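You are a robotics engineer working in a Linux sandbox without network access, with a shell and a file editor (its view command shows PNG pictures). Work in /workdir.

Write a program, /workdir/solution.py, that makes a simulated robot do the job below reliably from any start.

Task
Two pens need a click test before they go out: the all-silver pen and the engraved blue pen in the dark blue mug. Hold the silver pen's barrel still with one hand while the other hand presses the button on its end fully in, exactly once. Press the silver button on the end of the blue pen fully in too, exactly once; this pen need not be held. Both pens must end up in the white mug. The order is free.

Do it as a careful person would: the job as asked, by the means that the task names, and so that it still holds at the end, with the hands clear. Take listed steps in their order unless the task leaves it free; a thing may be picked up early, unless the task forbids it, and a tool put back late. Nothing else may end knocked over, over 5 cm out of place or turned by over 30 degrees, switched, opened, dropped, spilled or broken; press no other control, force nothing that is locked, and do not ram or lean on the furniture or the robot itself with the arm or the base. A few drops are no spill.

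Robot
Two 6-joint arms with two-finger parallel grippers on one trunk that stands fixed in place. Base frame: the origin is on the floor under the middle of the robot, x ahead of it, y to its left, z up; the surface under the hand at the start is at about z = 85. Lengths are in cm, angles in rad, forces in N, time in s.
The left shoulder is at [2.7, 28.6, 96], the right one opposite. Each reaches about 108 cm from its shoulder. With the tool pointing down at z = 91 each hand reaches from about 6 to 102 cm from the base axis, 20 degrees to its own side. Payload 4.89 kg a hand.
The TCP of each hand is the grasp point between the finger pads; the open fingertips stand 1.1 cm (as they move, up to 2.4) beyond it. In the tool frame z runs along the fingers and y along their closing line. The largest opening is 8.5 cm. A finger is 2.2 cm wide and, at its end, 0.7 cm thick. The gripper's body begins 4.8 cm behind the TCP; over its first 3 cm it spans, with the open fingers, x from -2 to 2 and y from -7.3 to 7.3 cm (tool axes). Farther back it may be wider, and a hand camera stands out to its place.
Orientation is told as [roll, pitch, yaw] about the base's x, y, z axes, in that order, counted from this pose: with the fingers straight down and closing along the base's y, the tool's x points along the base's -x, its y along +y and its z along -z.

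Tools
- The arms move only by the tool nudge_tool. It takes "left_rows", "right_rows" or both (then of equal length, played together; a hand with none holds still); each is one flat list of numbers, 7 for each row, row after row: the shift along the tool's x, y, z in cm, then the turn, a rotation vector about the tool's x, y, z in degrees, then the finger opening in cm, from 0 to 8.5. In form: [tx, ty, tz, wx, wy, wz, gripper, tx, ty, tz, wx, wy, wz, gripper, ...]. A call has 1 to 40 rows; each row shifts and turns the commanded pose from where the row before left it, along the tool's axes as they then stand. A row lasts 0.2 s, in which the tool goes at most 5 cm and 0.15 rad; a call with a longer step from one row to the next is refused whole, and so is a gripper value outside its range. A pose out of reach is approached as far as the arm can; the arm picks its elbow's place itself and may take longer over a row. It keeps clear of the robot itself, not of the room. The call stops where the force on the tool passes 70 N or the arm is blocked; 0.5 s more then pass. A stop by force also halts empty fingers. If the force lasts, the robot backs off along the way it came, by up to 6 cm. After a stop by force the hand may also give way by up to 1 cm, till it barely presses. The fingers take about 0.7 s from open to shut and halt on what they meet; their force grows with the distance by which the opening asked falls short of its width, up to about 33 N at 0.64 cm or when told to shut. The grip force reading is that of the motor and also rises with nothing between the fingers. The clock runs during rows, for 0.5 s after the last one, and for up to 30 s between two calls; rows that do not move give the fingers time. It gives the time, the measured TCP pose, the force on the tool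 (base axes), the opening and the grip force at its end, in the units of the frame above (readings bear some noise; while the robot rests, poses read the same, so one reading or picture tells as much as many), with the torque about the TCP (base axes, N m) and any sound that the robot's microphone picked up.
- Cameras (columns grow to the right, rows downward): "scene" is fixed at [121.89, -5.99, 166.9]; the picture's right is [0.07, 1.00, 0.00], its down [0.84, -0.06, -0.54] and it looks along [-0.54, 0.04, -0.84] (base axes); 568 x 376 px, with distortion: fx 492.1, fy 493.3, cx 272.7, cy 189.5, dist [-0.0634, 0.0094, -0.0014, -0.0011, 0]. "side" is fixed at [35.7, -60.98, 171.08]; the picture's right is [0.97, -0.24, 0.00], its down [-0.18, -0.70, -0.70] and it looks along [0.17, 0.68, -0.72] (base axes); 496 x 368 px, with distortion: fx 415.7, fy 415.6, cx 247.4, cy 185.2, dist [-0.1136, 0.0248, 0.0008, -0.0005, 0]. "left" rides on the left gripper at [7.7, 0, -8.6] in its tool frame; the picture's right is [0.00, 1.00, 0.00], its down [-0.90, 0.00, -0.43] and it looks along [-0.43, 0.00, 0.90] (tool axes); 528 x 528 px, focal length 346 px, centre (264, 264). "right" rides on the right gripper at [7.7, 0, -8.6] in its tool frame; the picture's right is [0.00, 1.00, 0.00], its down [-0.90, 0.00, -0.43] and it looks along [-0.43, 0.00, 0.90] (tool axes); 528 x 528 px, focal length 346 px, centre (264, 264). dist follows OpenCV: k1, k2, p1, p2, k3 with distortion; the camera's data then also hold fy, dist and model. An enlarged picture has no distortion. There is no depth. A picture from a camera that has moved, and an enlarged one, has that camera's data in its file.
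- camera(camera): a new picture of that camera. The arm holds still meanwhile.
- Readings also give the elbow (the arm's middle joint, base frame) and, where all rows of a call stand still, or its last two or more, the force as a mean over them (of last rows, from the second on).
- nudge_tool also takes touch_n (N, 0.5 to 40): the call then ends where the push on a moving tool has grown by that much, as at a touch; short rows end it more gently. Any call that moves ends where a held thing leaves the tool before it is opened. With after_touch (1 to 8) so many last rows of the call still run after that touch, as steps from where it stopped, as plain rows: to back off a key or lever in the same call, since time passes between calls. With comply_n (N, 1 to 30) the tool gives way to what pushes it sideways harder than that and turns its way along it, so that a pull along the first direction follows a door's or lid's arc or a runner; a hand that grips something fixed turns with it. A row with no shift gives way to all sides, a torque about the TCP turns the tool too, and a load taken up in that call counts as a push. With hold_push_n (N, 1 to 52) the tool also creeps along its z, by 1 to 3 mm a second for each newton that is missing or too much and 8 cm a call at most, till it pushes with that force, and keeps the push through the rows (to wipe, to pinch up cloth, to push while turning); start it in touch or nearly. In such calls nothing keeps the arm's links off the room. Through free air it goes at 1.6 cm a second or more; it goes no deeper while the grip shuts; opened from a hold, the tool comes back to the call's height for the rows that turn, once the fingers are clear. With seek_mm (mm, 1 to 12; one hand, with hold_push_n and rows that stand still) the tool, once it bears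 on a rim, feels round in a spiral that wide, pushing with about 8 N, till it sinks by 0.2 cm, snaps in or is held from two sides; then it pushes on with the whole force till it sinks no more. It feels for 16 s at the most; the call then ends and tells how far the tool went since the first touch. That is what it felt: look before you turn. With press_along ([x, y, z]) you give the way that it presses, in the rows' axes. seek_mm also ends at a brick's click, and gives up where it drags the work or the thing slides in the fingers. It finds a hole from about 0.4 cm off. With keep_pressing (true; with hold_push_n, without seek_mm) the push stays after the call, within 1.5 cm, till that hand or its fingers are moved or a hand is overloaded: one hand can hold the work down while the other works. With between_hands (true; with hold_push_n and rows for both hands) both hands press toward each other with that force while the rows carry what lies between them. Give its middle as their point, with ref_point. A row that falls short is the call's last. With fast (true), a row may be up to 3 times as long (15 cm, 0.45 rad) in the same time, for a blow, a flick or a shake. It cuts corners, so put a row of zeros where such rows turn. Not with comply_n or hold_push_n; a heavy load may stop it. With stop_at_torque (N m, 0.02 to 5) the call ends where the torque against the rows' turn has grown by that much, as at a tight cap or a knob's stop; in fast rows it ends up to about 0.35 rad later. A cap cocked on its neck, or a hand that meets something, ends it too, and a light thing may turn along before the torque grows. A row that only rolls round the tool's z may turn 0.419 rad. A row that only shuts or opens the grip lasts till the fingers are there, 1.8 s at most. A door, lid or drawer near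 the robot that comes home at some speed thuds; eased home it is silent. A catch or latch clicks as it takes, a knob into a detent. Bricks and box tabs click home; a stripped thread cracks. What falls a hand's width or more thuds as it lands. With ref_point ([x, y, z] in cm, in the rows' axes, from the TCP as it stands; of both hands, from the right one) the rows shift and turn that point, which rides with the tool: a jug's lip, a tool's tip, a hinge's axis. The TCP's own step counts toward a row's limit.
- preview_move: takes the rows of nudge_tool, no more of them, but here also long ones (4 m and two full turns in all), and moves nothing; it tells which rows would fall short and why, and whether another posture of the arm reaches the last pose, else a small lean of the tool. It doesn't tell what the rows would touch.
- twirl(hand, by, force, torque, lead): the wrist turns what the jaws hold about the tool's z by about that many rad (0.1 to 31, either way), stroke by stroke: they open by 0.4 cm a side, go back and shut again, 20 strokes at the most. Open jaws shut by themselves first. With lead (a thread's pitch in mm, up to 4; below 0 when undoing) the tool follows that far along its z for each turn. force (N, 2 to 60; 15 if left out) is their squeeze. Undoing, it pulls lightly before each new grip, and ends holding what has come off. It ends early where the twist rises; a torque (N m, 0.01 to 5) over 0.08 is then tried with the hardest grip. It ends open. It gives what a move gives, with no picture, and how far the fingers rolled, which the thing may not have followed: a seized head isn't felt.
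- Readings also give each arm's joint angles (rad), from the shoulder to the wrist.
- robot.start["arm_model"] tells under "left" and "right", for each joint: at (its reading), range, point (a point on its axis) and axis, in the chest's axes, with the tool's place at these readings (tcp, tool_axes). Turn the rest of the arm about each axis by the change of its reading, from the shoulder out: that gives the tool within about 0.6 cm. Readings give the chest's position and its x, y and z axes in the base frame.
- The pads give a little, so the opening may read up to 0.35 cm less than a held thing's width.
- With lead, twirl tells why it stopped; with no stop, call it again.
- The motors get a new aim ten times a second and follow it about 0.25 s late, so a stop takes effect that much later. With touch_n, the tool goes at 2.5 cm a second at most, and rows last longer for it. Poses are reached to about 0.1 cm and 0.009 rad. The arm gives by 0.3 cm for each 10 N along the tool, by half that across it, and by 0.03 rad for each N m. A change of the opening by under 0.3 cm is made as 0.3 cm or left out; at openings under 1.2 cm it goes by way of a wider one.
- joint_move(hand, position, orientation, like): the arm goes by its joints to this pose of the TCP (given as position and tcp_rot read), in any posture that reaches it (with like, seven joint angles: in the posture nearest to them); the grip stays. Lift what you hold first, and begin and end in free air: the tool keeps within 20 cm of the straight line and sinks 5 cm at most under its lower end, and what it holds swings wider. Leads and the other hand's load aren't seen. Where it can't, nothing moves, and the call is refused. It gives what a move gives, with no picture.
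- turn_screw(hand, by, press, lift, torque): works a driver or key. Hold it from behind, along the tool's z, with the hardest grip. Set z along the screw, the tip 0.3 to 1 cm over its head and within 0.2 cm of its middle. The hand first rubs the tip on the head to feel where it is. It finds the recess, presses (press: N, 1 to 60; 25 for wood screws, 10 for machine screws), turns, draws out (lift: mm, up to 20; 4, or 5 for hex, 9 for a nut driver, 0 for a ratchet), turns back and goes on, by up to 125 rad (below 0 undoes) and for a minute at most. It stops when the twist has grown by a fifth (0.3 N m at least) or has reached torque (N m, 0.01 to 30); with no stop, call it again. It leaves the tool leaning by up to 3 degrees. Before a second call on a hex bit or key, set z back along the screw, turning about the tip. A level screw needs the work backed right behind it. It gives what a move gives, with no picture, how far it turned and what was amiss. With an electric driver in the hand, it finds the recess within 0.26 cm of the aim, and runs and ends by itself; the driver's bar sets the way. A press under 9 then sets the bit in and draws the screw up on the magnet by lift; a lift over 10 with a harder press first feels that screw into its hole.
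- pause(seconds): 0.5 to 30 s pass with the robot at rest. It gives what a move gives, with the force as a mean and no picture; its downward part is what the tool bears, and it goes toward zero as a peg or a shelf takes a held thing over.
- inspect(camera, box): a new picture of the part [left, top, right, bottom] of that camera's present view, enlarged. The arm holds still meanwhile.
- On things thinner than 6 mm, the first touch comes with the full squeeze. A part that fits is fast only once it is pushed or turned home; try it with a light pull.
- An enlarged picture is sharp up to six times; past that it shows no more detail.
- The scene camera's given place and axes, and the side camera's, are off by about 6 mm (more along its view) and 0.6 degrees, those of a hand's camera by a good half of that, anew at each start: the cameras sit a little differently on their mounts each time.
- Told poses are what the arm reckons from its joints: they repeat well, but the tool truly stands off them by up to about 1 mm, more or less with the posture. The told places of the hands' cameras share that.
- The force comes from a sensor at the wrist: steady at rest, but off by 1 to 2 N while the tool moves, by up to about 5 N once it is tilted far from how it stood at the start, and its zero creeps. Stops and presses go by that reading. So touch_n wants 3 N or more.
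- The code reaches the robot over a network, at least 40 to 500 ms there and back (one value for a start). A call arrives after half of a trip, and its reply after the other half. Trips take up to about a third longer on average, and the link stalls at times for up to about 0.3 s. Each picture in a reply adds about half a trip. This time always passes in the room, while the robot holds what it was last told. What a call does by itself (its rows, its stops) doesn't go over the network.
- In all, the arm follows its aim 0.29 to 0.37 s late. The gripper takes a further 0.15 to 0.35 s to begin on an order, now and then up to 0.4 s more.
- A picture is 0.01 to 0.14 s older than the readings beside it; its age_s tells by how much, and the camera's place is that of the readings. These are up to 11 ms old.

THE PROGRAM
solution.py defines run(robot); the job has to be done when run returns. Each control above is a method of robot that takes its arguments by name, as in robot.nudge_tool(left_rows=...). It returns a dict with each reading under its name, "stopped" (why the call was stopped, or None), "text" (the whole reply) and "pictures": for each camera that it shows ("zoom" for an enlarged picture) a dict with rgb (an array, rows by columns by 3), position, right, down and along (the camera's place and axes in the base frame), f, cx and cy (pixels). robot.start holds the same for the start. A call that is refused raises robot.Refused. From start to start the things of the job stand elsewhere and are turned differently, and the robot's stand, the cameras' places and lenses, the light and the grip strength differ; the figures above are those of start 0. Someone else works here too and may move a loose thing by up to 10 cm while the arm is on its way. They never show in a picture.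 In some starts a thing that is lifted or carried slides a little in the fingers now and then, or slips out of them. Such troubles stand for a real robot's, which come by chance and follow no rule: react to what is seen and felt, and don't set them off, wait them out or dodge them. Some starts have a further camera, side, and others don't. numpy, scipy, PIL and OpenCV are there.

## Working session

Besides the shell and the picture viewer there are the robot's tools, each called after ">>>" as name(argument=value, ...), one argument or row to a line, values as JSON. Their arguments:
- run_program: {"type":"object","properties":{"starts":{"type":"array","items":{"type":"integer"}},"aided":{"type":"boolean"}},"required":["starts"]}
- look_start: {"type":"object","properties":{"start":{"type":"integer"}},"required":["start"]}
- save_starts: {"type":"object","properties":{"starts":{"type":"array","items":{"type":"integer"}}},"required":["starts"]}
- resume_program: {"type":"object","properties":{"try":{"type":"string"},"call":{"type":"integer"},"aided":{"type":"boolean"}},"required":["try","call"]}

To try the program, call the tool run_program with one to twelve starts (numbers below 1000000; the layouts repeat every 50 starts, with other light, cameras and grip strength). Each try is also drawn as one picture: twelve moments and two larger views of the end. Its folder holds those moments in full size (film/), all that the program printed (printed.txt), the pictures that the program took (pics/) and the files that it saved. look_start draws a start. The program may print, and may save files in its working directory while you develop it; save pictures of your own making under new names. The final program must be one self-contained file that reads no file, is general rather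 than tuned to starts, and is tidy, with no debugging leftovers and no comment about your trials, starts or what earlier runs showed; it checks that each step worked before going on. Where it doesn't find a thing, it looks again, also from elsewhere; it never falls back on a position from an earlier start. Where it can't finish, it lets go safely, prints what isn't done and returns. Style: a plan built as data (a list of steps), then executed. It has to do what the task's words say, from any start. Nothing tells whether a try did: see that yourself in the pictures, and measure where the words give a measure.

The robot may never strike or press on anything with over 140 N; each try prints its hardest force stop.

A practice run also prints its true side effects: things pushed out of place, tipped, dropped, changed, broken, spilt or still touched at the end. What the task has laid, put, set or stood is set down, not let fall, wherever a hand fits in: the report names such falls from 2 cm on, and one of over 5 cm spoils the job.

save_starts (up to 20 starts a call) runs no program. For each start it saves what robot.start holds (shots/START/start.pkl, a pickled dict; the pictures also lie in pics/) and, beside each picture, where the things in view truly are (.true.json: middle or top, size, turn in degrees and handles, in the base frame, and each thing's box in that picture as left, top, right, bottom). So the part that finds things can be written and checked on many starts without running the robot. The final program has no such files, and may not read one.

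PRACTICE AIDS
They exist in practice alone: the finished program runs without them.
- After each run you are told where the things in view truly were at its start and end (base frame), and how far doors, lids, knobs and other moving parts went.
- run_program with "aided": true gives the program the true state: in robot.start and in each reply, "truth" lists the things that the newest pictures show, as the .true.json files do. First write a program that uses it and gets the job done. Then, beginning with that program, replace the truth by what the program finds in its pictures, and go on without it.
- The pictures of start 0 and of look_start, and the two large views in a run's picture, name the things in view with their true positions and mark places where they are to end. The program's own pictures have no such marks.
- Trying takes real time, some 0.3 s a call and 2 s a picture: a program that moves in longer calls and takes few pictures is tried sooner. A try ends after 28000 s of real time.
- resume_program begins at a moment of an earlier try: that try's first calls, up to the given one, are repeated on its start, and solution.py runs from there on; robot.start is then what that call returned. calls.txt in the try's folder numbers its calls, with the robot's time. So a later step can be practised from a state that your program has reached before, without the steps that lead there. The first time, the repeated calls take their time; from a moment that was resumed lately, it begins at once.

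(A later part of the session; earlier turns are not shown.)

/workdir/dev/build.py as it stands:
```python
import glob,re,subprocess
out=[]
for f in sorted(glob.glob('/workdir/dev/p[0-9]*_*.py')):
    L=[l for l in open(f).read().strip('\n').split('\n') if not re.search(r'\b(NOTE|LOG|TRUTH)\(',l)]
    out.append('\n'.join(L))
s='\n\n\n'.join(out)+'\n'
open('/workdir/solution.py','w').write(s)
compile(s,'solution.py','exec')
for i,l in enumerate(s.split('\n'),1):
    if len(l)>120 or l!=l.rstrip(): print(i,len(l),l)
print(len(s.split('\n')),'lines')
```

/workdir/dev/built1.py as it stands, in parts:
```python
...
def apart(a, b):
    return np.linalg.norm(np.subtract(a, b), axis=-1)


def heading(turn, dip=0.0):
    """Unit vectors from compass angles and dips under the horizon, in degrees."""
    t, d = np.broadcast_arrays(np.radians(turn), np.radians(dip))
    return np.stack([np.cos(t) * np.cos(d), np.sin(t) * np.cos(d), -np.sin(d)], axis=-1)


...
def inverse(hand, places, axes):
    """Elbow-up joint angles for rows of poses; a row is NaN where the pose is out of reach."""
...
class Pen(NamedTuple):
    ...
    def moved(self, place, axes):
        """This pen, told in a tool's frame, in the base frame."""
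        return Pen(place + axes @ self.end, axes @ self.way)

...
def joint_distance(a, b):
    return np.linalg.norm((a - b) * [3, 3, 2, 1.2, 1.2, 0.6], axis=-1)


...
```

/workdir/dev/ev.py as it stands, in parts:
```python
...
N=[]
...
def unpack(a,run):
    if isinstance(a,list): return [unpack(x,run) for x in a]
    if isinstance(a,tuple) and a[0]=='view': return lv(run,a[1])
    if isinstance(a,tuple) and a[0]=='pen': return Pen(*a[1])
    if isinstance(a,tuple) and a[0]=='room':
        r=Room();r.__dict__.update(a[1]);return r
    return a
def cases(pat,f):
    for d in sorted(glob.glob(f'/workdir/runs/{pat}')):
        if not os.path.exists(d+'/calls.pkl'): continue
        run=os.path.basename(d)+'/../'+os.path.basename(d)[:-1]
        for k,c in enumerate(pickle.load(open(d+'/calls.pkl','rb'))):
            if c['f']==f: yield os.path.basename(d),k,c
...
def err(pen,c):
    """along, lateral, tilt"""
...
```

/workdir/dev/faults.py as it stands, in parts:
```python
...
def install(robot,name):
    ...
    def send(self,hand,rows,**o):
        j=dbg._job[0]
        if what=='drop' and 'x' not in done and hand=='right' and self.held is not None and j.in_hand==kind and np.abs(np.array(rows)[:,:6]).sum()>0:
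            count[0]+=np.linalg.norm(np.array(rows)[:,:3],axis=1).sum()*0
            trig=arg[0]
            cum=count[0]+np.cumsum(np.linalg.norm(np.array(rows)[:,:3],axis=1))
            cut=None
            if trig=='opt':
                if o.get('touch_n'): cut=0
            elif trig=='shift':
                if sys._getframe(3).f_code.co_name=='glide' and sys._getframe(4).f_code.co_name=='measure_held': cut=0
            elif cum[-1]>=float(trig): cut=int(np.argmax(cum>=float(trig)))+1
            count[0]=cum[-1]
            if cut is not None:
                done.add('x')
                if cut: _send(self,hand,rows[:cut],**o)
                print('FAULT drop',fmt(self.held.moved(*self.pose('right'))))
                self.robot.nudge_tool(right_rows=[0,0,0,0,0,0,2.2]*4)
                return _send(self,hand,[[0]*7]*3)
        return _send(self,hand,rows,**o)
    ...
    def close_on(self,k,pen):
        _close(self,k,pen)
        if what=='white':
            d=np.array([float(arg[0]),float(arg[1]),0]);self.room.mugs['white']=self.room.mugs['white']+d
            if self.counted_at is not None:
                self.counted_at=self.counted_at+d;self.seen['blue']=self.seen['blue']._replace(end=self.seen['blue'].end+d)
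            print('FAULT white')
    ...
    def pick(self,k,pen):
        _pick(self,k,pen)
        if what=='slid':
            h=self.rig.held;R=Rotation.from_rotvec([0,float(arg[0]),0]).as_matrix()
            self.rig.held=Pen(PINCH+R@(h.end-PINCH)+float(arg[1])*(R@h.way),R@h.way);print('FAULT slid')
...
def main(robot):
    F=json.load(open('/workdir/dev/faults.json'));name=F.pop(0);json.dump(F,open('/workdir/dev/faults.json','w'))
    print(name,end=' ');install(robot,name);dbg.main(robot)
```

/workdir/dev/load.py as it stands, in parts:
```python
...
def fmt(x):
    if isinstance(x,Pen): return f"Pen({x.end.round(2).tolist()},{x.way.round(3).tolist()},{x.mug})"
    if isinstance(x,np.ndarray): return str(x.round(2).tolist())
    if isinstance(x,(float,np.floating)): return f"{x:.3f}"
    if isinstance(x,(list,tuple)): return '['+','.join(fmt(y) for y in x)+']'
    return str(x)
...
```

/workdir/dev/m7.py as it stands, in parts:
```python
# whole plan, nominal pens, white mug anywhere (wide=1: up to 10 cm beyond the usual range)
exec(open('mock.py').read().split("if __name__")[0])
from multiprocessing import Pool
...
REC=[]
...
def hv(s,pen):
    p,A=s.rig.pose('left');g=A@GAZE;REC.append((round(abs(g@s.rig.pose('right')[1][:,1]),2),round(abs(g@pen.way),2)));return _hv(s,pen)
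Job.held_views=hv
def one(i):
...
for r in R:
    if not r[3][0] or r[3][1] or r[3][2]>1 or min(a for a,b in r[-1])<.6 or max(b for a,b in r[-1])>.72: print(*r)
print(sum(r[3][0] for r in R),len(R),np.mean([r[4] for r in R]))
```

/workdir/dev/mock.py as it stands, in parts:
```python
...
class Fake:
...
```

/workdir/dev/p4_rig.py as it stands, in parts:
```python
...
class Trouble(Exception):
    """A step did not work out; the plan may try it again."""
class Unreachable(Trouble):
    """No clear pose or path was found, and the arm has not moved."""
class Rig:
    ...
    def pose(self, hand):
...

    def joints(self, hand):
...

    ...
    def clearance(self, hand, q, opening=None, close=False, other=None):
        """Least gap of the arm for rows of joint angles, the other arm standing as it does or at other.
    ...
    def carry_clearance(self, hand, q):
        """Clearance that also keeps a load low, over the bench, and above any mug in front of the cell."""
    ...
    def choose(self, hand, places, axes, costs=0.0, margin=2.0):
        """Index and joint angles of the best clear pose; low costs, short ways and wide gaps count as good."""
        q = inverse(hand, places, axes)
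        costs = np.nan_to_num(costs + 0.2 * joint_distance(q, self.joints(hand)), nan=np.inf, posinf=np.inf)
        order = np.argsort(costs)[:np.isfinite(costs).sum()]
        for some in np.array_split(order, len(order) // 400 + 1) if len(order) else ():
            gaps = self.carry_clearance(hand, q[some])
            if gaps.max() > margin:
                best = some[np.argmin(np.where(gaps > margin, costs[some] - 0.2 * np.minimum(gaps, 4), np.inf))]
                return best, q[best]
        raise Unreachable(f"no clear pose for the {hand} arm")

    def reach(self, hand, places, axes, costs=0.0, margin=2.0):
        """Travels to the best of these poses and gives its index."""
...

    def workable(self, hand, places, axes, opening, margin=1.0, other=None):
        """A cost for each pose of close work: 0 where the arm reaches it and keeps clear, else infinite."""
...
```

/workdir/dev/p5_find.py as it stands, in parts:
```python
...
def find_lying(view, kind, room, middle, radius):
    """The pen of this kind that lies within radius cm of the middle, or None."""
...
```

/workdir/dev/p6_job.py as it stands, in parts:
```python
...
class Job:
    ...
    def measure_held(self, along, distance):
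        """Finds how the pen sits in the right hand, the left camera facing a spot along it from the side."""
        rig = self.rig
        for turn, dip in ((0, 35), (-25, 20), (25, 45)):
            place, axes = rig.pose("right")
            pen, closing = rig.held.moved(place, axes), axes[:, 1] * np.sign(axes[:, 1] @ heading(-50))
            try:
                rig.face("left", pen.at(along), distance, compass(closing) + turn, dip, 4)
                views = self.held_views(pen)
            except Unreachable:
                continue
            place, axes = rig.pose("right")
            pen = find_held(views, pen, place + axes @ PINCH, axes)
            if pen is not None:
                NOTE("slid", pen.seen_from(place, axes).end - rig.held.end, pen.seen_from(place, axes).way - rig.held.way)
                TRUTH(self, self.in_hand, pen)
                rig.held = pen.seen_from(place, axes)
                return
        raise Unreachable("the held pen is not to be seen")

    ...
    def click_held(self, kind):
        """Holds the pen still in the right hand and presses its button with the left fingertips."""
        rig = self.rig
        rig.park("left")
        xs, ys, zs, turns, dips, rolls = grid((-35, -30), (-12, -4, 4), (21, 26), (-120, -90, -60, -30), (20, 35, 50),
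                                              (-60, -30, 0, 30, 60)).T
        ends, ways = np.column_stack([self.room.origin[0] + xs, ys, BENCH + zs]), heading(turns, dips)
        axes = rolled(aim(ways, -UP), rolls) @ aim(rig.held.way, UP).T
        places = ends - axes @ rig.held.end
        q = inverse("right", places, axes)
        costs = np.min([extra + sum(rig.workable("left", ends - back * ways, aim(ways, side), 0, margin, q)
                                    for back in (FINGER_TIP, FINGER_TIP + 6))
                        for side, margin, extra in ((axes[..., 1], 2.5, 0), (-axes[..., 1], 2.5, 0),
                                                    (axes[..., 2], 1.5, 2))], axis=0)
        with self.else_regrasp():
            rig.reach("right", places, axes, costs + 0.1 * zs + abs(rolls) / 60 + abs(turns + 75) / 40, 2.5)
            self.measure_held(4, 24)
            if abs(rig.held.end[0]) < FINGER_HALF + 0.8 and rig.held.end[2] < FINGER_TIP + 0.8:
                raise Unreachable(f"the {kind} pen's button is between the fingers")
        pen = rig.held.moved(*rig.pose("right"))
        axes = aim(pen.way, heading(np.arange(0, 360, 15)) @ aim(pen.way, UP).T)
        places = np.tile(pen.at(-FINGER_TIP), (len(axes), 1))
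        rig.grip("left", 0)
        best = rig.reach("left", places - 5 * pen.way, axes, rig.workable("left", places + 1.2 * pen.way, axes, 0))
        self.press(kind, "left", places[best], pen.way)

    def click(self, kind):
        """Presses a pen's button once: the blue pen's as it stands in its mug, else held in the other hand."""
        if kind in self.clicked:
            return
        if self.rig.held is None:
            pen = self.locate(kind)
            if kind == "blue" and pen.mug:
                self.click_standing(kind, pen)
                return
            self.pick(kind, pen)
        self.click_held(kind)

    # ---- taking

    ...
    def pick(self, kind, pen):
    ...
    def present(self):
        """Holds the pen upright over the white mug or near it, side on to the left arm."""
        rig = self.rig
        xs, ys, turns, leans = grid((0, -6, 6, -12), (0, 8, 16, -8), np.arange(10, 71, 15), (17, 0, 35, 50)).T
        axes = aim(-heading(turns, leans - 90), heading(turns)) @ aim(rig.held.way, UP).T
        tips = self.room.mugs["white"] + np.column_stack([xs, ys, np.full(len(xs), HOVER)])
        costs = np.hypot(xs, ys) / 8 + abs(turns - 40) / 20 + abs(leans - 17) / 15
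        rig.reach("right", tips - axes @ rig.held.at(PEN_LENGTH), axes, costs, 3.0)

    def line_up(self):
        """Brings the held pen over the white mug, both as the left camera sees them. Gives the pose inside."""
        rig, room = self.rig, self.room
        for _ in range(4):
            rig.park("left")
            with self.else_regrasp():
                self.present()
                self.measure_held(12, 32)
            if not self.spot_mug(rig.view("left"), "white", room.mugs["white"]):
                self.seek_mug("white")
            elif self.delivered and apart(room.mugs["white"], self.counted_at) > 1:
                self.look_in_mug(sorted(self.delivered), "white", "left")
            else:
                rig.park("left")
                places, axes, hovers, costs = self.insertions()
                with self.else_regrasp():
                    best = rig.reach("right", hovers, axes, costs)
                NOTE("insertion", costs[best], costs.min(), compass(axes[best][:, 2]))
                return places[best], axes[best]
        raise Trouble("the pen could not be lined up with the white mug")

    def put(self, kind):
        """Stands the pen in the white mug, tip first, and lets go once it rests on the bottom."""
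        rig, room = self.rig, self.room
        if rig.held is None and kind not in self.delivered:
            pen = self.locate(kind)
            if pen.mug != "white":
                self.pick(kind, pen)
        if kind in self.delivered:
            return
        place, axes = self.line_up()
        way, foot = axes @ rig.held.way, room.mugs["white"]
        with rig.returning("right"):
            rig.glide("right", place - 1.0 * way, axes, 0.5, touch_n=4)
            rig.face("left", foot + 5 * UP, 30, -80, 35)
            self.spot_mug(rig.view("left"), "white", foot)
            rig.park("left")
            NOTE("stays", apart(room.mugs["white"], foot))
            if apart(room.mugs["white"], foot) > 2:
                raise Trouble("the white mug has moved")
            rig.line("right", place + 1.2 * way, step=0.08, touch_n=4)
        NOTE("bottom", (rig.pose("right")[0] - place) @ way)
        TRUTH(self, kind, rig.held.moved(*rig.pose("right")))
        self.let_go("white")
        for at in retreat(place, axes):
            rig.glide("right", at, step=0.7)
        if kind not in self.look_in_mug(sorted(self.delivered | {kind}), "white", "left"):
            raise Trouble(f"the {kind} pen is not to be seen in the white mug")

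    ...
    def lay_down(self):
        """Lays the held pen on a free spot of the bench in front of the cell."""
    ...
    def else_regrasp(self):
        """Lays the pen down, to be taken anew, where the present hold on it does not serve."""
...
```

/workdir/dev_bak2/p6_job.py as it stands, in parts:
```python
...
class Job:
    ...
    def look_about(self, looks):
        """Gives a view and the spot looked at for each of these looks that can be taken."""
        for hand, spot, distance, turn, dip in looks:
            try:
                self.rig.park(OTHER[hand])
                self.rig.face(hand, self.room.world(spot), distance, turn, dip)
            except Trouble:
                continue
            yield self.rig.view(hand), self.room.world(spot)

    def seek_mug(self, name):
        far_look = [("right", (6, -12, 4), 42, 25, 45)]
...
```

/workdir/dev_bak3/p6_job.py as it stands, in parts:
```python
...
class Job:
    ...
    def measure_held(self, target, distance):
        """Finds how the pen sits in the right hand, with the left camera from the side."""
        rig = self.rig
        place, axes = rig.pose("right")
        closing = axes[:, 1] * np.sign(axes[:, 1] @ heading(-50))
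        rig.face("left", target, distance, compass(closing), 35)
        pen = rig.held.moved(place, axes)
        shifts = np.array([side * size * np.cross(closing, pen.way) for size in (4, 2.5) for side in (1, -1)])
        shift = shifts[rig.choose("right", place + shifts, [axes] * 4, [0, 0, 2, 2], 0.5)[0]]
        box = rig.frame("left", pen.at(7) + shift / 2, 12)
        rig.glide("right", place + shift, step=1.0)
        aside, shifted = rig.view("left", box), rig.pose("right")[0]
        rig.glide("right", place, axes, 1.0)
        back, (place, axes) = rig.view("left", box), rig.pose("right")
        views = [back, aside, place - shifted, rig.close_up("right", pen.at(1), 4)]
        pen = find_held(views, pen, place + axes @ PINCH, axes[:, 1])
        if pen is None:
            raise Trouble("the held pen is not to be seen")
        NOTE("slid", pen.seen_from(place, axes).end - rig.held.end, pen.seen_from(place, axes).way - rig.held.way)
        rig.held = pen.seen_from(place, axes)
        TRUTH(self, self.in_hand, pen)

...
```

```bash
sleep 200; cat /tmp/bash_jobs.1000/be35b46a1c75/stdout | tail -n +15 | sed 's/np.float64//g' | cut -c1-200; cd /workdir/dev; cat > t13.py <<'E'
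src=open('m7.py').read().split("with Pool")[0];import sys;sys.argv=['',0,'0'];exec(src)
import traceback
_n=Fake.nudge_tool
def n(s,**k):
    b=len(s.bad);o=_n(s,**k)
    if len(s.bad)>b: print('  bad',len(s.bad)-b,s.bad[b],[f.name+':'+str(f.lineno) for f in traceback.extract_stack()[-7:-1]],fmt(np.array(o[s.bad[b][0]+'_joint angles'])),file=sys.stderr)
    return o
Fake.nudge_tool=n
_c=Rig.choose
def c(s,h,p,a,*r):
    try: return _c(s,h,p,a,*r)
    except Unreachable:
        if len(p)==4: q=inverse(h,p,a);print(fmt(s.joints(h)),fmt(s.pose(h)[0]),fmt(q),fmt(s.clearance(h,q)),fmt(s.carry_clearance(h,q)),file=sys.stderr)
        raise
Rig.choose=c
for i in(2,10,29,18): print(one(i)[:4],file=sys.stderr)
E
python t13.py 2>&1 | cut -c1-330 | head -30
```

```text
2 (0, 0) [-32.0, -30.0] (True, '', 8) 1114 [((0.82), (0.55)), ((0.82), (0.2)), ((0.82), (0.55))]
3 (0, -10) [-39.0, -25.0] (True, '', 20) 1028 [((0.82), (0.55)), ((0.82), (0.2)), ((0.82), (0.55))]
4 (0, -10) [-29.0, -25.0] (True, '', 7) 1106 [((0.82), (0.55)), ((0.82), (0.2)), ((0.82), (0.55))]
25 (0, -10) [-43.0, -49.0] (True, '', 0) 1300 [((0.69), (0.71)), ((0.82), (0.2)), ((0.66), (0.75))]
26 (5, 0) [-36.0, -43.0] (True, '', 3) 1126 [((0.82), (0.55)), ((0.82), (0.2)), ((0.82), (0.55))]
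32 (5, -10) [-45.0, -21.0] (True, '', 14) 1029 [((0.82), (0.55)), ((0.82), (0.2)), ((0.82), (0.55))]
39 (5, 0) [-37.0, -22.0] (True, '', 3) 1068 [((0.82), (0.55)), ((0.82), (0.2)), ((0.82), (0.55))]
40 40 1123.35
  bad 11 ('right', array([ 46.1, -21.2,  98.5])) ['trial:58', 'attempt:513', 'put:452', 'line:107', 'follow:91', 'send:78'] [-0.39, -0.2, 0.0, 2.65, 2.69, 0.5, 1.84]
  bad 2 ('right', array([ 46. , -21.4,  97.8])) ['attempt:513', 'put:455', 'let_go:43', 'let_go:465', 'grip:99', 'send:78'] [-0.39, -0.2, 0.0, 2.65, 2.69, 0.5, 1.84]
  bad 2 ('right', array([ 45.8, -21.7,  98.3])) ['attempt:513', 'put:457', 'glide:112', 'line:107', 'follow:91', 'send:78'] [-0.53, -0.46, 0.0, 2.59, 2.12, 0.48, 1.55]
(2, (0, 0), [-40.0, -35.0], (True, '', 15))
  bad 1 ('right', array([102.8,  -0.7, 102.3])) ['click:288', 'click_standing:253', 'press:36', 'line:107', 'follow:91', 'send:78'] [0.37, 1.37, 0.0, 0.24, 2.71, 1.99, -2.53]
  bad 2 ('right', array([102.8,  -0.7, 102.3])) ['locate:157', 'look_in_mug:130', 'mug_views:116', 'face:225', 'grip:99', 'send:78'] [0.37, 1.37, 0.0, 0.24, 2.71, 1.99, -2.53]
(10, (5, 0), [-26.0, -38.0], (True, '', 3))
  bad 12 ('right', array([ 46.2, -19.1,  98.6])) ['trial:58', 'attempt:513', 'put:452', 'line:107', 'follow:91', 'send:78'] [-0.32, -0.13, 0.0, 2.65, 2.89, 0.52, 1.99]
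  bad 2 ('right', array([ 46.1, -19.3,  97.8])) ['attempt:513', 'put:455', 'let_go:43', 'let_go:465', 'grip:99', 'send:78'] [-0.32, -0.13, 0.0, 2.65, 2.89, 0.52, 1.99]
  bad 4 ('right', array([ 45.9, -19.7,  98.3])) ['attempt:513', 'put:457', 'glide:112', 'line:107', 'follow:91', 'send:78'] [-0.45, -0.42, 0.0, 2.62, 2.34, 0.49, 1.72]
  bad 1 ('right', array([ 55.9, -23.5, 116.1])) ['put:442', 'line_up:428', 'reach:181', 'travel:162', 'follow:91', 'send:78'] [-0.39, -0.12, 0.0, 1.99, 1.54, 0.37, 0.85]
(29, (5, -5), [-44.0, -29.0], (True, '', 19))
[0.06, -0.26, 2.61, 3.55, 0.96, 2.93] [43.59, -12.6, 111.95] [[nan, nan, nan, nan, nan, nan], [nan, nan, nan, nan, nan, nan], [nan, nan, nan, nan, nan, nan], [nan, nan, nan, nan, nan, nan]] [-99.0, -99.0, -99.0, -99.0] [-99.0, -99.0, -99.0, -99.0]
[0.06, -0.26, 2.61, 3.55, 0.96, 2.93] [43.59, -12.6, 111.95] [[nan, nan, nan, nan, nan, nan], [nan, nan, nan, nan, nan, nan], [nan, nan, nan, nan, nan, nan], [nan, nan, nan, nan, nan, nan]] [-99.0, -99.0, -99.0, -99.0] [-99.0, -99.0, -99.0, -99.0]
[0.06, -0.26, 2.61, 3.55, 0.96, 2.93] [43.59, -12.6, 111.95] [[nan, nan, nan, nan, nan, nan], [nan, nan, nan, nan, nan, nan], [nan, nan, nan, nan, nan, nan], [nan, nan, nan, nan, nan, nan]] [-99.0, -99.0, -99.0, -99.0] [-99.0, -99.0, -99.0, -99.0]
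[0.05, -0.28, 2.61, 3.54, 0.95, 2.92] [43.36, -12.79, 112.04] [[nan, nan, nan, nan, nan, nan], [nan, nan, nan, nan, nan, nan], [nan, nan, nan, nan, nan, nan], [nan, nan, nan, nan, nan, nan]] [-99.0, -99.0, -99.0, -99.0] [-99.0, -99.0, -99.0, -99.0]
[0.05, -0.28, 2.61, 3.54, 0.95, 2.92] [43.36, -12.79, 112.04] [[nan, nan, nan, nan, nan, nan], [nan, nan, nan, nan, nan, nan], [nan, nan, nan, nan, nan, nan], [nan, nan, nan, nan, nan, nan]] [-99.0, -99.0, -99.0, -99.0] [-99.0, -99.0, -99.0, -99.0]
[0.05, -0.28, 2.61, 3.54, 0.95, 2.92] [43.36, -12.79, 112.04] [[nan, nan, nan, nan, nan, nan], [nan, nan, nan, nan, nan, nan], [nan, nan, nan, nan, nan, nan], [nan, nan, nan, nan, nan, nan]] [-99.0, -99.0, -99.0, -99.0] [-99.0, -99.0, -99.0, -99.0]
[0.04, -0.29, 2.62, 3.53, 0.95, 2.92] [43.19, -12.94, 112.1] [[nan, nan, nan, nan, nan, nan], [nan, nan, nan, nan, nan, nan], [nan, nan, nan, nan, nan, nan], [nan, nan, nan, nan, nan, nan]] [-99.0, -99.0, -99.0, -99.0] [-99.0, -99.0, -99.0, -99.0]
[0.04, -0.29, 2.62, 3.53, 0.95, 2.92] [43.19, -12.94, 112.1] [[nan, nan, nan, nan, nan, nan], [nan, nan, nan, nan, nan, nan], [nan, nan, nan, nan, nan, nan], [nan, nan, nan, nan, nan, nan]] [-99.0, -99.0, -99.0, -99.0] [-99.0, -99.0, -99.0, -99.0]
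[0.04, -0.29, 2.62, 3.53, 0.95, 2.92] [43.19, -12.94, 112.1] [[nan, nan, nan, nan, nan, nan], [nan, nan, nan, nan, nan, nan], [nan, nan, nan, nan, nan, nan], [nan, nan, nan, nan, nan, nan]] [-99.0, -99.0, -99.0, -99.0] [-99.0, -99.0, -99.0, -99.0]
(18, (-5, -5), [-37.0, -22.0], (False, 'the white mug: the held pen is not to be seen', 0))
```

```bash
cd /workdir/dev; python - <<'E'
def sub(f,a,b,n=1):
    s=open(f).read();assert s.count(a)==1,(f,a,s.count(a));open(f,'w').write(s.replace(a,b))
sub('p6_job.py','''        costs = np.hypot(xs, ys) / 8 + abs(turns - 40) / 20 + abs(leans - 17) / 15
        rig.reach("right", tips - axes @ rig.held.at(PEN_LENGTH), axes, costs, 3.0)
''','''        places = tips - axes @ rig.held.at(PEN_LENGTH)
        costs = np.hypot(xs, ys) / 8 + abs(turns - 40) / 20 + abs(leans - 17) / 15
        costs += np.minimum(*(rig.workable("right", places + shift * heading(turns, leans), axes, 0, 2.0)
                              for shift in (-4.5, 4.5)))
        rig.reach("right", places, axes, costs, 3.0)
''')
sub('p4_rig.py','''        costs = np.nan_to_num(costs + 0.2 * joint_distance(q, self.joints(hand)), nan=np.inf, posinf=np.inf)
''','''        strain = np.clip(1 - 10 * np.minimum(q - JOINT_LOW, JOINT_HIGH - q), 0, 1).sum(1)
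        costs = np.nan_to_num(costs + strain + 0.2 * joint_distance(q, self.joints(hand)), nan=np.inf, posinf=np.inf)
''')
E
sed -i 's/ or r\[3\]\[2\]>1 or min/ or r[3][2]>25 or min/; s/round(abs(g@s.rig/float(round(abs(g@s.rig/; s/,2),round(abs(g@pen.way),2)/,2)),float(round(abs(g@pen.way),2))/' m7.py
cat > t14.py <<'E'
exec(open('/workdir/dev/ev.py').read())
from multiprocessing import Pool
def one(a):
    run,k,c=a;N.clear();a=unpack(c['a'],run);pen=find_lying(*a);e=err(pen,c) if c['truth'] else None
    L=[n for n in N if n[0]=='lying' and n[-1]]
    best=max((n[2] for n in L if pen is not None and n[1].way@pen.way>.9 and apart(n[1].at(7),pen.at(7))<2),default=0)
    rev=max((n[2] for n in L if pen is not None and n[1].way@pen.way<-.9 and apart(n[1].at(7),pen.at(7))<2),default=0)
    return run,k,a[1],pen,e,best,rev
C=[c for pat in sys.argv[1:] for c in cases(pat,'find_lying')]
C=[c for c in C if not(c[0] in('019_start35','021_start15') and c[1]>9)]
with Pool(2) as p: R=p.map(one,C,1)
for run,k,kind,pen,e,b,r in R:
    if kind=='blue' or pen is None or b-r<.2 or b<1.15 or (e is not None and np.nanmax(np.abs(e[:2]))>.4): print(run,k,kind,fmt(pen),fmt(e),fmt(b),fmt(r))
print(len(R))
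E
time python t14.py '019*' '021*' '020*' | cut -c1-170
```

```text
019_start35 2 blue Pen([103.27, -12.02, 85.5],[-0.544, 0.839, 0.0],None) None 1.652 1.049
019_start35 5 blue Pen([103.12, -12.07, 85.5],[-0.527, 0.85, 0.0],None) None 1.457 0.876
019_start35 6 blue Pen([103.22, -12.03, 85.5],[-0.537, 0.843, 0.0],None) None 1.652 1.030
019_start35 7 blue Pen([103.46, -12.19, 85.5],[-0.535, 0.845, 0.0],None) None 1.497 0.998
019_start35 8 blue Pen([103.28, -11.93, 85.5],[-0.604, 0.797, 0.0],None) None 1.541 0.821
019_start35 9 blue None None 0 0
019_start38 6 silver Pen([47.02, 7.46, 85.5],[0.52, -0.854, 0.0],None) [-0.07, 0.05, 0.18] 1.446 1.272
019_start39 3 blue Pen([54.41, -10.09, 85.5],[-0.295, -0.955, 0.0],None) [0.26, 0.08, 0.91] 1.850 1.157
019_start39 4 blue Pen([54.53, -9.93, 85.5],[-0.285, -0.958, 0.0],None) [0.06, 0.01, 1.49] 1.791 1.100
021_start12 5 silver None None 0 0
021_start15 2 blue Pen([99.57, -17.66, 85.5],[-0.567, 0.824, 0.0],None) [-0.0, 0.17, 1.54] 1.694 1.208
021_start15 3 blue Pen([99.56, -17.59, 85.5],[-0.569, 0.822, 0.0],None) [0.06, 0.14, 1.4] 1.649 1.025
021_start15 4 blue Pen([99.54, -17.57, 85.5],[-0.57, 0.822, 0.0],None) [0.08, 0.15, 1.33] 1.645 0.998
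021_start15 5 blue Pen([99.56, -17.62, 85.5],[-0.569, 0.822, 0.0],None) [0.03, 0.16, 1.4] 1.654 1.018
021_start15 6 blue Pen([99.54, -17.58, 85.5],[-0.57, 0.822, 0.0],None) [0.08, 0.15, 1.32] 1.645 1.013
021_start35 6 silver Pen([61.99, 1.59, 85.5],[-0.554, 0.833, 0.0],None) [0.04, 0.01, 0.91] 1.268 1.185
021_start35 7 silver Pen([62.01, 1.54, 85.5],[-0.54, 0.841, 0.0],None) [-0.0, 0.02, 0.03] 1.348 1.181
021_start35 8 silver Pen([63.2, 2.48, 85.5],[-0.487, 0.873, 0.0],None) [-0.09, 0.1, 1.05] 1.233 1.151
021_start35 9 silver Pen([63.24, 2.51, 85.5],[-0.485, 0.875, 0.0],None) [-0.09, 0.15, 0.88] 1.293 1.183
021_start35 10 silver Pen([63.16, 2.36, 85.5],[-0.532, 0.847, 0.0],None) [0.07, 0.12, 2.77] 1.200 1.141
021_start35 11 silver Pen([63.09, 2.53, 85.5],[-0.508, 0.862, 0.0],None) [0.26, 0.16, 1.11] 1.223 1.170
021_start35 12 silver Pen([63.2, 2.31, 85.5],[-0.525, 0.851, 0.0],None) [0.06, 0.05, 2.28] 1.282 1.112
021_start35 13 silver Pen([63.17, 2.56, 85.5],[-0.507, 0.862, 0.0],None) [0.3, 0.16, 1.06] 1.245 1.219
021_start35 14 silver Pen([63.15, 2.2, 85.5],[-0.485, 0.874, 0.0],None) [-0.05, 0.06, 0.92] 1.300 1.113
021_start35 15 silver Pen([63.28, 1.98, 85.5],[-0.47, 0.883, 0.0],None) [-0.31, 0.08, 0.07] 1.284 1.219
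83
real	2m13.635s
user	4m18.410s
sys	0m5.420s
```

```bash
cd /workdir/dev; python - <<'E'
def sub(f,a,b,n=1):
    s=open(f).read();assert s.count(a)==1,(f,a,s.count(a));open(f,'w').write(s.replace(a,b))
def between(f,a,b,new):
    s=open(f).read();i=s.index(a);k=s.index(b,i);open(f,'w').write(s[:i]+new+s[k:])
sub('p6_job.py','''        except Unreachable:
            self.lay_down()
            raise
''','''        except Trouble:
            if self.rig.held is not None:
                self.lay_down()
            raise
''')
sub('p6_job.py','raise Unreachable("the held pen is not to be seen")','raise Trouble("the held pen is not to be seen")')
between('p6_job.py','''        with self.else_regrasp():
            rig.reach("right", places, axes, costs + 0.1 * zs''','''        pen = rig.held.moved(*rig.pose("right"))
        axes = aim(pen.way, heading(np.arange(0, 360''','''        rig.reach("right", places, axes, costs + 0.1 * zs + abs(rolls) / 60 + abs(turns + 75) / 40, 2.5)
        self.measure_held(4, 24)
        if abs(rig.held.end[0]) < FINGER_HALF + 0.8 and rig.held.end[2] < FINGER_TIP + 0.8:
            raise Trouble(f"the {kind} pen's button is between the fingers")
''')
sub('p6_job.py','''            self.pick(kind, pen)
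        self.click_held(kind)
''','''            self.pick(kind, pen)
        with self.else_regrasp():
            self.click_held(kind)
''')
sub('p6_job.py','''            with self.else_regrasp():
                self.present()
                self.measure_held(12, 32)
''','''            self.present()
            self.measure_held(12, 32)
''')
sub('p6_job.py','''                with self.else_regrasp():
                    best = rig.reach("right", hovers, axes, costs)
''','''                best = rig.reach("right", hovers, axes, costs)
''')
sub('p6_job.py','''        place, axes = self.line_up()
''','''        with self.else_regrasp():
            place, axes = self.line_up()
''')
# one-off injections
sub('faults.py',"        if what=='white':\n","        if what=='white' and kind in(k,'x') and 'w'+k not in done:\n            done.add('w'+k)\n")
sub('faults.py',"        if what=='slid':\n","        if what=='slid' and 's'+k not in done:\n            done.add('s'+k)\n")
sub('faults.py',"sys._getframe(4).f_code.co_name=='measure_held'","sys._getframe(4).f_code.co_name=='held_views'")
E
python build.py; cat > ../solution.py <<'E'
import sys;sys.path.insert(0,'/workdir/dev')
import faults
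def run(robot): faults.main(robot)
E
echo '["none:x","none:x","none:x","none:x","drop:blue:45","white:silver:5:-7","white:blue:-3:8","slid:x:0.3:1.0","drop:silver:50","drop:blue:70"]' > faults.json; python m7.py 20 0
```

```text
988 122     guesses = np.array([guess for guess, _ in best_of(lambda rows, _: streak(rows), trials, [0.25, 0.25, 0.03], 0, 0, 7)])
1566 lines
20 20 1120.9
```

>>> run_program(
  starts=[12,14,16,13,35,15,19,20,2,3],
  aided=true,
)

```text
start 12: the program ran to its end; ended at 420 s after 198 calls; force stops 0; side effects: none; picture: runs/022_start12/film.png
truly, at the start (base frame, cm): blank ballpoint pen middle [83.7, -18.2, 85.7], turned 90.0 degrees; pen button middle [76.8, -18.1, 85.5], slid to -0.0 (shut 0.0, open 0.5); mug middle [40.2, -9.9, 89.7], turned -110.0 degrees; engraved ballpoint pen middle [95.1, -0.7, 91.1], turned 31.0 degrees; narrow hinged door middle [62.9, -54.9, 132.1], turned to 125.0 degrees (shut 0.0, open 127.0)
truly, at the end (base frame, cm): blank ballpoint pen middle [40.1, -8.4, 91.0], turned -95.0 degrees; pen button middle [36.6, -6.9, 96.6], slid to -0.0 (shut 0.0, open 0.5); mug middle [40.2, -9.9, 89.7], turned -110.0 degrees; pen button middle [43.9, -5.1, 96.6], slid to -0.0 (shut 0.0, open 0.5); engraved ballpoint pen middle [41.0, -7.5, 91.0], turned 148.0 degrees; narrow hinged door middle [62.9, -54.9, 132.1], turned to 125.0 degrees (shut 0.0, open 127.0)
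truly, parts that move: pen button slides from 0 (shut) to 5 (open) mm: -0 at the start, -0 to 5 on the way, -0 at the end; narrow hinged door turns from 0 (shut) to 127 (open) degrees: 125 at the start, 125 to 125 on the way, 125 at the end; side hatch slides from 0 (shut) to 289 (open) mm: 289 at the start, 289 to 289 on the way, 289 at the end; start button slides from 0 (shut) to 5 (open) mm: -0 at the start, -0 to -0 on the way, -0 at the end
white:blue:-3:8 clicks 2 cpu 62 ['put the silver pen in the white mug: the silver pen is not to be seen in the white mug', 'Both pens stand in the white mug; 2 clicks were heard.']

start 14: the program ran to its end; ended at 442 s after 187 calls; force stops 0; side effects: none; picture: runs/022_start14/film.png
truly, at the start (base frame, cm): blank ballpoint pen middle [83.7, -13.2, 85.7], turned 90.0 degrees; mug middle [58.1, -19.3, 89.7], turned -134.0 degrees; engraved ballpoint pen middle [95.1, 4.3, 91.1], turned 31.0 degrees; narrow hinged door middle [62.9, -49.9, 132.1], turned to 125.0 degrees (shut 0.0, open 127.0)
truly, at the end (base frame, cm): blank ballpoint pen middle [60.5, -18.6, 91.2], turned 19.0 degrees; pen button middle [63.2, -15.8, 96.8], slid to -0.0 (shut 0.0, open 0.5); mug middle [58.1, -19.3, 89.7], turned -134.0 degrees; pen button middle [62.6, -14.9, 96.6], slid to -0.0 (shut 0.0, open 0.5); engraved ballpoint pen middle [59.4, -17.5, 91.1], turned 77.0 degrees; narrow hinged door middle [62.9, -49.9, 132.1], turned to 125.0 degrees (shut 0.0, open 127.0)
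truly, parts that move: narrow hinged door turns from 0 (shut) to 127 (open) degrees: 125 at the start, 125 to 125 on the way, 125 at the end; side hatch slides from 0 (shut) to 289 (open) mm: 289 at the start, 289 to 289 on the way, 289 at the end; pen button slides from 0 (shut) to 5 (open) mm: -0 at the start, -0 to 5 on the way, -0 at the end; start button slides from 0 (shut) to 5 (open) mm: -0 at the start, -0 to -0 on the way, -0 at the end; reset button slides from 0 (shut) to 5 (open) mm: -0 at the start, -0 to -0 on the way, -0 at the end
none:x clicks 2 cpu 55 ['Both pens stand in the white mug; 2 clicks were heard.']

start 16: the program ran to its end; ended at 512 s after 198 calls; force stops 0; side effects: none; picture: runs/022_start16/film.png
truly, at the start (base frame, cm): blank ballpoint pen middle [83.7, -23.1, 85.7], turned 90.0 degrees; mug middle [55.1, -40.6, 89.7], turned -46.0 degrees; pen button middle [97.1, -8.4, 97.0], slid to -0.0 (shut 0.0, open 0.5); engraved ballpoint pen middle [95.1, -5.7, 91.1], turned 31.0 degrees; narrow hinged door middle [62.9, -59.9, 132.1], turned to 125.0 degrees (shut 0.0, open 127.0); blank ballpoint pen middle [69.9, 25.4, 86.2], turned 90.0 degrees; blank ballpoint pen middle [69.9, 28.6, 86.2], turned -90.0 degrees
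truly, at the end (base frame, cm): blank ballpoint pen middle [53.3, -39.2, 91.0], turned -157.0 degrees; pen button middle [51.1, -35.9, 96.6], slid to -0.0 (shut 0.0, open 0.5); mug middle [55.1, -40.6, 89.7], turned -46.0 degrees; pen button middle [57.3, -36.4, 97.5], slid to -0.0 (shut 0.0, open 0.5); engraved ballpoint pen middle [54.6, -38.4, 91.5], turned 68.0 degrees; narrow hinged door middle [62.9, -59.9, 132.1], turned to 125.0 degrees (shut 0.0, open 127.0)
truly, parts that move: pen button slides from 0 (shut) to 5 (open) mm: -0 at the start, -0 to 5 on the way, -0 at the end; narrow hinged door turns from 0 (shut) to 127 (open) degrees: 125 at the start, 125 to 125 on the way, 125 at the end; side hatch slides from 0 (shut) to 289 (open) mm: 289 at the start, 289 to 289 on the way, 289 at the end; emergency stop slides from 0 (shut) to 8 (open) mm: 0 at the start, 0 to 0 on the way, 0 at the end; start button slides from 0 (shut) to 5 (open) mm: -0 at the start, -0 to -0 on the way, -0 at the end; reset button slides from 0 (shut) to 5 (open) mm: -0 at the start, -0 to -0 on the way, -0 at the end
none:x clicks 2 cpu 70 ['put the silver pen in the white mug: the silver pen is not to be seen in the white mug', 'Both pens stand in the white mug; 2 clicks were heard.']

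start 13: the program ran to its end; ended at 455 s after 187 calls; force stops 0; side effects: none; picture: runs/022_start13/film.png
truly, at the start (base frame, cm): blank ballpoint pen middle [83.7, -13.1, 85.7], turned 90.0 degrees; pen button middle [76.8, -13.1, 85.5], slid to -0.0 (shut 0.0, open 0.5); mug middle [44.5, -22.7, 89.7], turned 43.0 degrees; pen button middle [97.1, 1.6, 97.0], slid to -0.0 (shut 0.0, open 0.5); engraved ballpoint pen middle [95.1, 4.3, 91.1], turned 31.0 degrees; narrow hinged door middle [62.9, -49.9, 132.1], turned to 125.0 degrees (shut 0.0, open 127.0); blank ballpoint pen middle [69.9, 35.4, 86.2], turned 90.0 degrees; blank ballpoint pen middle [69.9, 38.6, 86.2], turned -90.0 degrees; pen tray middle [70.5, 40.0, 85.5], turned -90.0 degrees; blank ballpoint pen middle [69.9, 41.4, 86.2], turned 90.0 degrees
truly, at the end (base frame, cm): blank ballpoint pen middle [45.5, -23.2, 91.6], turned 135.0 degrees; pen button middle [45.0, -20.1, 97.6], slid to -0.0 (shut 0.0, open 0.5); mug middle [44.5, -22.7, 89.7], turned 43.0 degrees; pen button middle [44.2, -19.7, 96.6], slid to -0.0 (shut 0.0, open 0.5); engraved ballpoint pen middle [43.2, -23.6, 91.0], turned 130.0 degrees; narrow hinged door middle [62.9, -49.9, 132.1], turned to 125.0 degrees (shut 0.0, open 127.0)
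truly, parts that move: pen button slides from 0 (shut) to 5 (open) mm: -0 at the start, -0 to 5 on the way, -0 at the end; narrow hinged door turns from 0 (shut) to 127 (open) degrees: 125 at the start, 125 to 125 on the way, 125 at the end; side hatch slides from 0 (shut) to 289 (open) mm: 289 at the start, 289 to 289 on the way, 289 at the end; start button slides from 0 (shut) to 5 (open) mm: -0 at the start, -0 to -0 on the way, -0 at the end; pen case lid turns from 0 (shut) to 100 (open) degrees: -0 at the start, -0 to -0 on the way, -0 at the end
slid:x:0.3:1.0 clicks 2 cpu 65 ['Both pens stand in the white mug; 2 clicks were heard.']

start 35: the program ran to its end; ended at 453 s after 207 calls; force stops 0; side effects: none; picture: runs/022_start35/film.png
truly, at the start (base frame, cm): blank ballpoint pen middle [88.7, -18.1, 85.7], turned 90.0 degrees; mug middle [51.5, -23.1, 89.7], turned 78.0 degrees; engraved ballpoint pen middle [100.1, -0.7, 91.1], turned 31.0 degrees; narrow hinged door middle [67.9, -54.9, 132.1], turned to 125.0 degrees (shut 0.0, open 127.0)
truly, at the end (base frame, cm): blank ballpoint pen middle [50.8, -25.0, 91.1], turned -97.0 degrees; pen button middle [50.0, -29.1, 96.6], slid to -0.0 (shut 0.0, open 0.5); mug middle [51.5, -23.1, 89.7], turned 78.0 degrees; pen button middle [54.5, -21.9, 97.8], slid to -0.0 (shut 0.0, open 0.5); engraved ballpoint pen middle [52.5, -24.1, 91.6], turned 61.0 degrees; narrow hinged door middle [67.9, -54.9, 132.1], turned to 125.0 degrees (shut 0.0, open 127.0)
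truly, parts that move: narrow hinged door turns from 0 (shut) to 127 (open) degrees: 125 at the start, 125 to 125 on the way, 125 at the end; side hatch slides from 0 (shut) to 289 (open) mm: 289 at the start, 289 to 289 on the way, 289 at the end; pen button slides from 0 (shut) to 5 (open) mm: -0 at the start, -0 to 5 on the way, -0 at the end; emergency stop slides from 0 (shut) to 8 (open) mm: 0 at the start, 0 to 0 on the way, 0 at the end; start button slides from 0 (shut) to 5 (open) mm: -0 at the start, -0 to -0 on the way, -0 at the end; reset button slides from 0 (shut) to 5 (open) mm: -0 at the start, -0 to -0 on the way, -0 at the end
drop:silver:50 clicks 2 cpu 58 ['click the silver pen: the pen has slipped out of the fingers', 'Both pens stand in the white mug; 2 clicks were heard.']

start 15: the program ran to its end; ended at 476 s after 215 calls; force stops 0; side effects: none; picture: runs/022_start15/film.png
truly, at the start (base frame, cm): blank ballpoint pen middle [83.7, -23.1, 85.7], turned 90.0 degrees; mug middle [40.0, -15.5, 89.7], turned 79.0 degrees; engraved ballpoint pen middle [95.1, -5.7, 91.1], turned 31.0 degrees; narrow hinged door middle [62.9, -59.9, 132.1], turned to 125.0 degrees (shut 0.0, open 127.0)
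truly, at the end (base frame, cm): blank ballpoint pen middle [38.9, -15.7, 91.6], turned 63.0 degrees; pen button middle [40.4, -13.0, 97.7], slid to -0.0 (shut 0.0, open 0.5); mug middle [40.0, -15.5, 89.7], turned 79.0 degrees; pen button middle [41.1, -13.1, 96.8], slid to -0.0 (shut 0.0, open 0.5); engraved ballpoint pen middle [41.0, -17.0, 91.1], turned 176.0 degrees; narrow hinged door middle [62.9, -59.9, 132.1], turned to 125.0 degrees (shut 0.0, open 127.0)
truly, parts that move: narrow hinged door turns from 0 (shut) to 127 (open) degrees: 125 at the start, 125 to 125 on the way, 125 at the end; side hatch slides from 0 (shut) to 289 (open) mm: 289 at the start, 289 to 289 on the way, 289 at the end; pen button slides from 0 (shut) to 5 (open) mm: -0 at the start, -0 to 5 on the way, -0 at the end; emergency stop slides from 0 (shut) to 8 (open) mm: 0 at the start, 0 to 0 on the way, 0 at the end; start button slides from 0 (shut) to 5 (open) mm: -0 at the start, -0 to -0 on the way, -0 at the end
drop:blue:70 clicks 2 cpu 70 ['put the blue pen in the white mug: the pen has slipped out of the fingers', 'Both pens stand in the white mug; 2 clicks were heard.']

start 19: the program ran to its end; ended at 422 s after 201 calls; force stops 0; side effects: none; picture: runs/022_start19/film.png
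truly, at the start (base frame, cm): blank ballpoint pen middle [73.7, -8.1, 85.7], turned 90.0 degrees; pen button middle [66.8, -8.1, 85.5], slid to -0.0 (shut 0.0, open 0.5); mug middle [39.2, -19.2, 89.7], turned -156.0 degrees; pen button middle [87.1, 6.6, 97.0], slid to -0.0 (shut 0.0, open 0.5); engraved ballpoint pen middle [85.1, 9.3, 91.1], turned 31.0 degrees; narrow hinged door middle [52.9, -44.9, 132.1], turned to 125.0 degrees (shut 0.0, open 127.0); side hatch middle [84.9, 24.3, 133.6], slid to 28.9 (shut 0.0, open 28.9)
truly, at the end (base frame, cm): blank ballpoint pen middle [39.8, -18.6, 91.0], turned 25.0 degrees; pen button middle [37.6, -15.5, 96.7], slid to -0.0 (shut 0.0, open 0.5); mug middle [39.2, -19.2, 89.7], turned -156.0 degrees; pen button middle [42.2, -14.2, 97.1], slid to -0.0 (shut 0.0, open 0.5); engraved ballpoint pen middle [40.6, -17.5, 91.3], turned 75.0 degrees; narrow hinged door middle [52.9, -44.9, 132.1], turned to 125.0 degrees (shut 0.0, open 127.0)
truly, parts that move: pen button slides from 0 (shut) to 5 (open) mm: -0 at the start, -0 to 5 on the way, -0 at the end; narrow hinged door turns from 0 (shut) to 127 (open) degrees: 125 at the start, 125 to 125 on the way, 125 at the end; side hatch slides from 0 (shut) to 289 (open) mm: 289 at the start, 289 to 289 on the way, 289 at the end; start button slides from 0 (shut) to 5 (open) mm: -0 at the start, -0 to -0 on the way, -0 at the end
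none:x clicks 2 cpu 54 ['Both pens stand in the white mug; 2 clicks were heard.']

start 20: the program ran to its end; ended at 487 s after 205 calls; force stops 0; side effects: none; picture: runs/022_start20/film.png
truly, at the start (base frame, cm): blank ballpoint pen middle [83.7, -18.1, 85.7], turned 90.0 degrees; mug middle [40.3, -35.5, 89.7], turned 26.0 degrees; pen button middle [97.1, -3.4, 97.0], slid to -0.0 (shut 0.0, open 0.5); engraved ballpoint pen middle [95.1, -0.7, 91.1], turned 31.0 degrees; narrow hinged door middle [62.9, -54.9, 132.1], turned to 125.0 degrees (shut 0.0, open 127.0)
truly, at the end (base frame, cm): blank ballpoint pen middle [37.5, -34.7, 91.7], turned 75.0 degrees; pen button middle [38.6, -32.0, 97.9], slid to -0.0 (shut 0.0, open 0.5); mug middle [40.3, -35.5, 89.7], turned 26.0 degrees; pen button middle [39.6, -32.0, 96.6], slid to -0.0 (shut 0.0, open 0.5); engraved ballpoint pen middle [39.0, -35.9, 91.0], turned 18.0 degrees; narrow hinged door middle [62.9, -54.9, 132.1], turned to 125.0 degrees (shut 0.0, open 127.0)
truly, parts that move: pen button slides from 0 (shut) to 5 (open) mm: -0 at the start, -0 to 5 on the way, -0 at the end; narrow hinged door turns from 0 (shut) to 127 (open) degrees: 125 at the start, 125 to 125 on the way, 125 at the end; side hatch slides from 0 (shut) to 289 (open) mm: 289 at the start, 289 to 289 on the way, 289 at the end; emergency stop slides from 0 (shut) to 8 (open) mm: 0 at the start, 0 to 0 on the way, 0 at the end; start button slides from 0 (shut) to 5 (open) mm: -0 at the start, -0 to -0 on the way, -0 at the end
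none:x clicks 2 cpu 78 ['Both pens stand in the white mug; 2 clicks were heard.']

start 2: the program ran to its end; ended at 475 s after 202 calls; force stops 0; side effects: none; picture: runs/022_start2/film.png
truly, at the start (base frame, cm): blank ballpoint pen middle [83.7, -13.2, 85.7], turned 90.0 degrees; mug middle [42.6, -28.2, 89.7], turned -16.0 degrees; engraved ballpoint pen middle [95.1, 4.3, 91.1], turned 31.0 degrees; narrow hinged door middle [62.9, -49.9, 132.1], turned to 125.0 degrees (shut 0.0, open 127.0)
truly, at the end (base frame, cm): blank ballpoint pen middle [42.9, -27.3, 91.6], turned 60.0 degrees; pen button middle [43.6, -24.4, 97.8], slid to -0.0 (shut 0.0, open 0.5); mug middle [42.6, -28.2, 89.7], turned -16.0 degrees; pen button middle [43.2, -23.9, 96.6], slid to -0.0 (shut 0.0, open 0.5); engraved ballpoint pen middle [40.5, -26.9, 91.1], turned -12.0 degrees; narrow hinged door middle [62.9, -49.9, 132.1], turned to 125.0 degrees (shut 0.0, open 127.0)
truly, parts that move: narrow hinged door turns from 0 (shut) to 127 (open) degrees: 125 at the start, 125 to 125 on the way, 125 at the end; side hatch slides from 0 (shut) to 289 (open) mm: 289 at the start, 289 to 289 on the way, 289 at the end; pen button slides from 0 (shut) to 5 (open) mm: -0 at the start, -0 to 5 on the way, -0 at the end; start button slides from 0 (shut) to 5 (open) mm: -0 at the start, -0 to -0 on the way, -0 at the end; reset button slides from 0 (shut) to 5 (open) mm: -0 at the start, -0 to -0 on the way, -0 at the end
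white:silver:5:-7 clicks 2 cpu 61 ['Both pens stand in the white mug; 2 clicks were heard.']

start 3: the program ran to its end; ended at 907 s after 320 calls; force stops 0; side effects: none; picture: runs/022_start3/film.png
truly, at the start (base frame, cm): blank ballpoint pen middle [88.7, -23.1, 85.7], turned 90.0 degrees; mug middle [63.0, -13.1, 89.7], turned -72.0 degrees; engraved ballpoint pen middle [100.1, -5.7, 91.1], turned 31.0 degrees; narrow hinged door middle [67.9, -59.9, 132.1], turned to 125.0 degrees (shut 0.0, open 127.0)
truly, at the end (base frame, cm): blank ballpoint pen middle [88.7, -23.1, 85.7], turned 90.0 degrees; mug middle [63.0, -13.1, 89.7], turned -72.0 degrees; pen button middle [75.7, 2.5, 85.5], slid to -0.0 (shut 0.0, open 0.5); engraved ballpoint pen middle [75.6, -4.3, 85.7], turned 0.0 degrees
truly, parts that move: narrow hinged door turns from 0 (shut) to 127 (open) degrees: 125 at the start, 125 to 125 on the way, 125 at the end; side hatch slides from 0 (shut) to 289 (open) mm: 289 at the start, 289 to 289 on the way, 289 at the end; pen button slides from 0 (shut) to 5 (open) mm: -0 at the start, -0 to 5 on the way, -0 at the end; start button slides from 0 (shut) to 5 (open) mm: -0 at the start, -0 to -0 on the way, -0 at the end; pen case lid turns from 0 (shut) to 100 (open) degrees: -0 at the start, -0 to -0 on the way, -0 at the end
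drop:blue:45 clicks 1 cpu 298 ['put the blue pen in the white mug: the pen has slipped out of the fingers', 'put the blue pen in the white mug: the blue pen is not to be seen', 'put the blue pen in the white mug: the blue pen is not to be seen', 'put the blue pen in the white mug: the blue pen is not to be seen', 'put the blue pen in the white mug: the blue pen is not to be seen', 'put the blue pen in the white mug: the blue pen is not to be seen', 'Not done: put the blue pen in the white mug; click the silver pen; put the silver pen in the white mug; see that both pens stand i']
```

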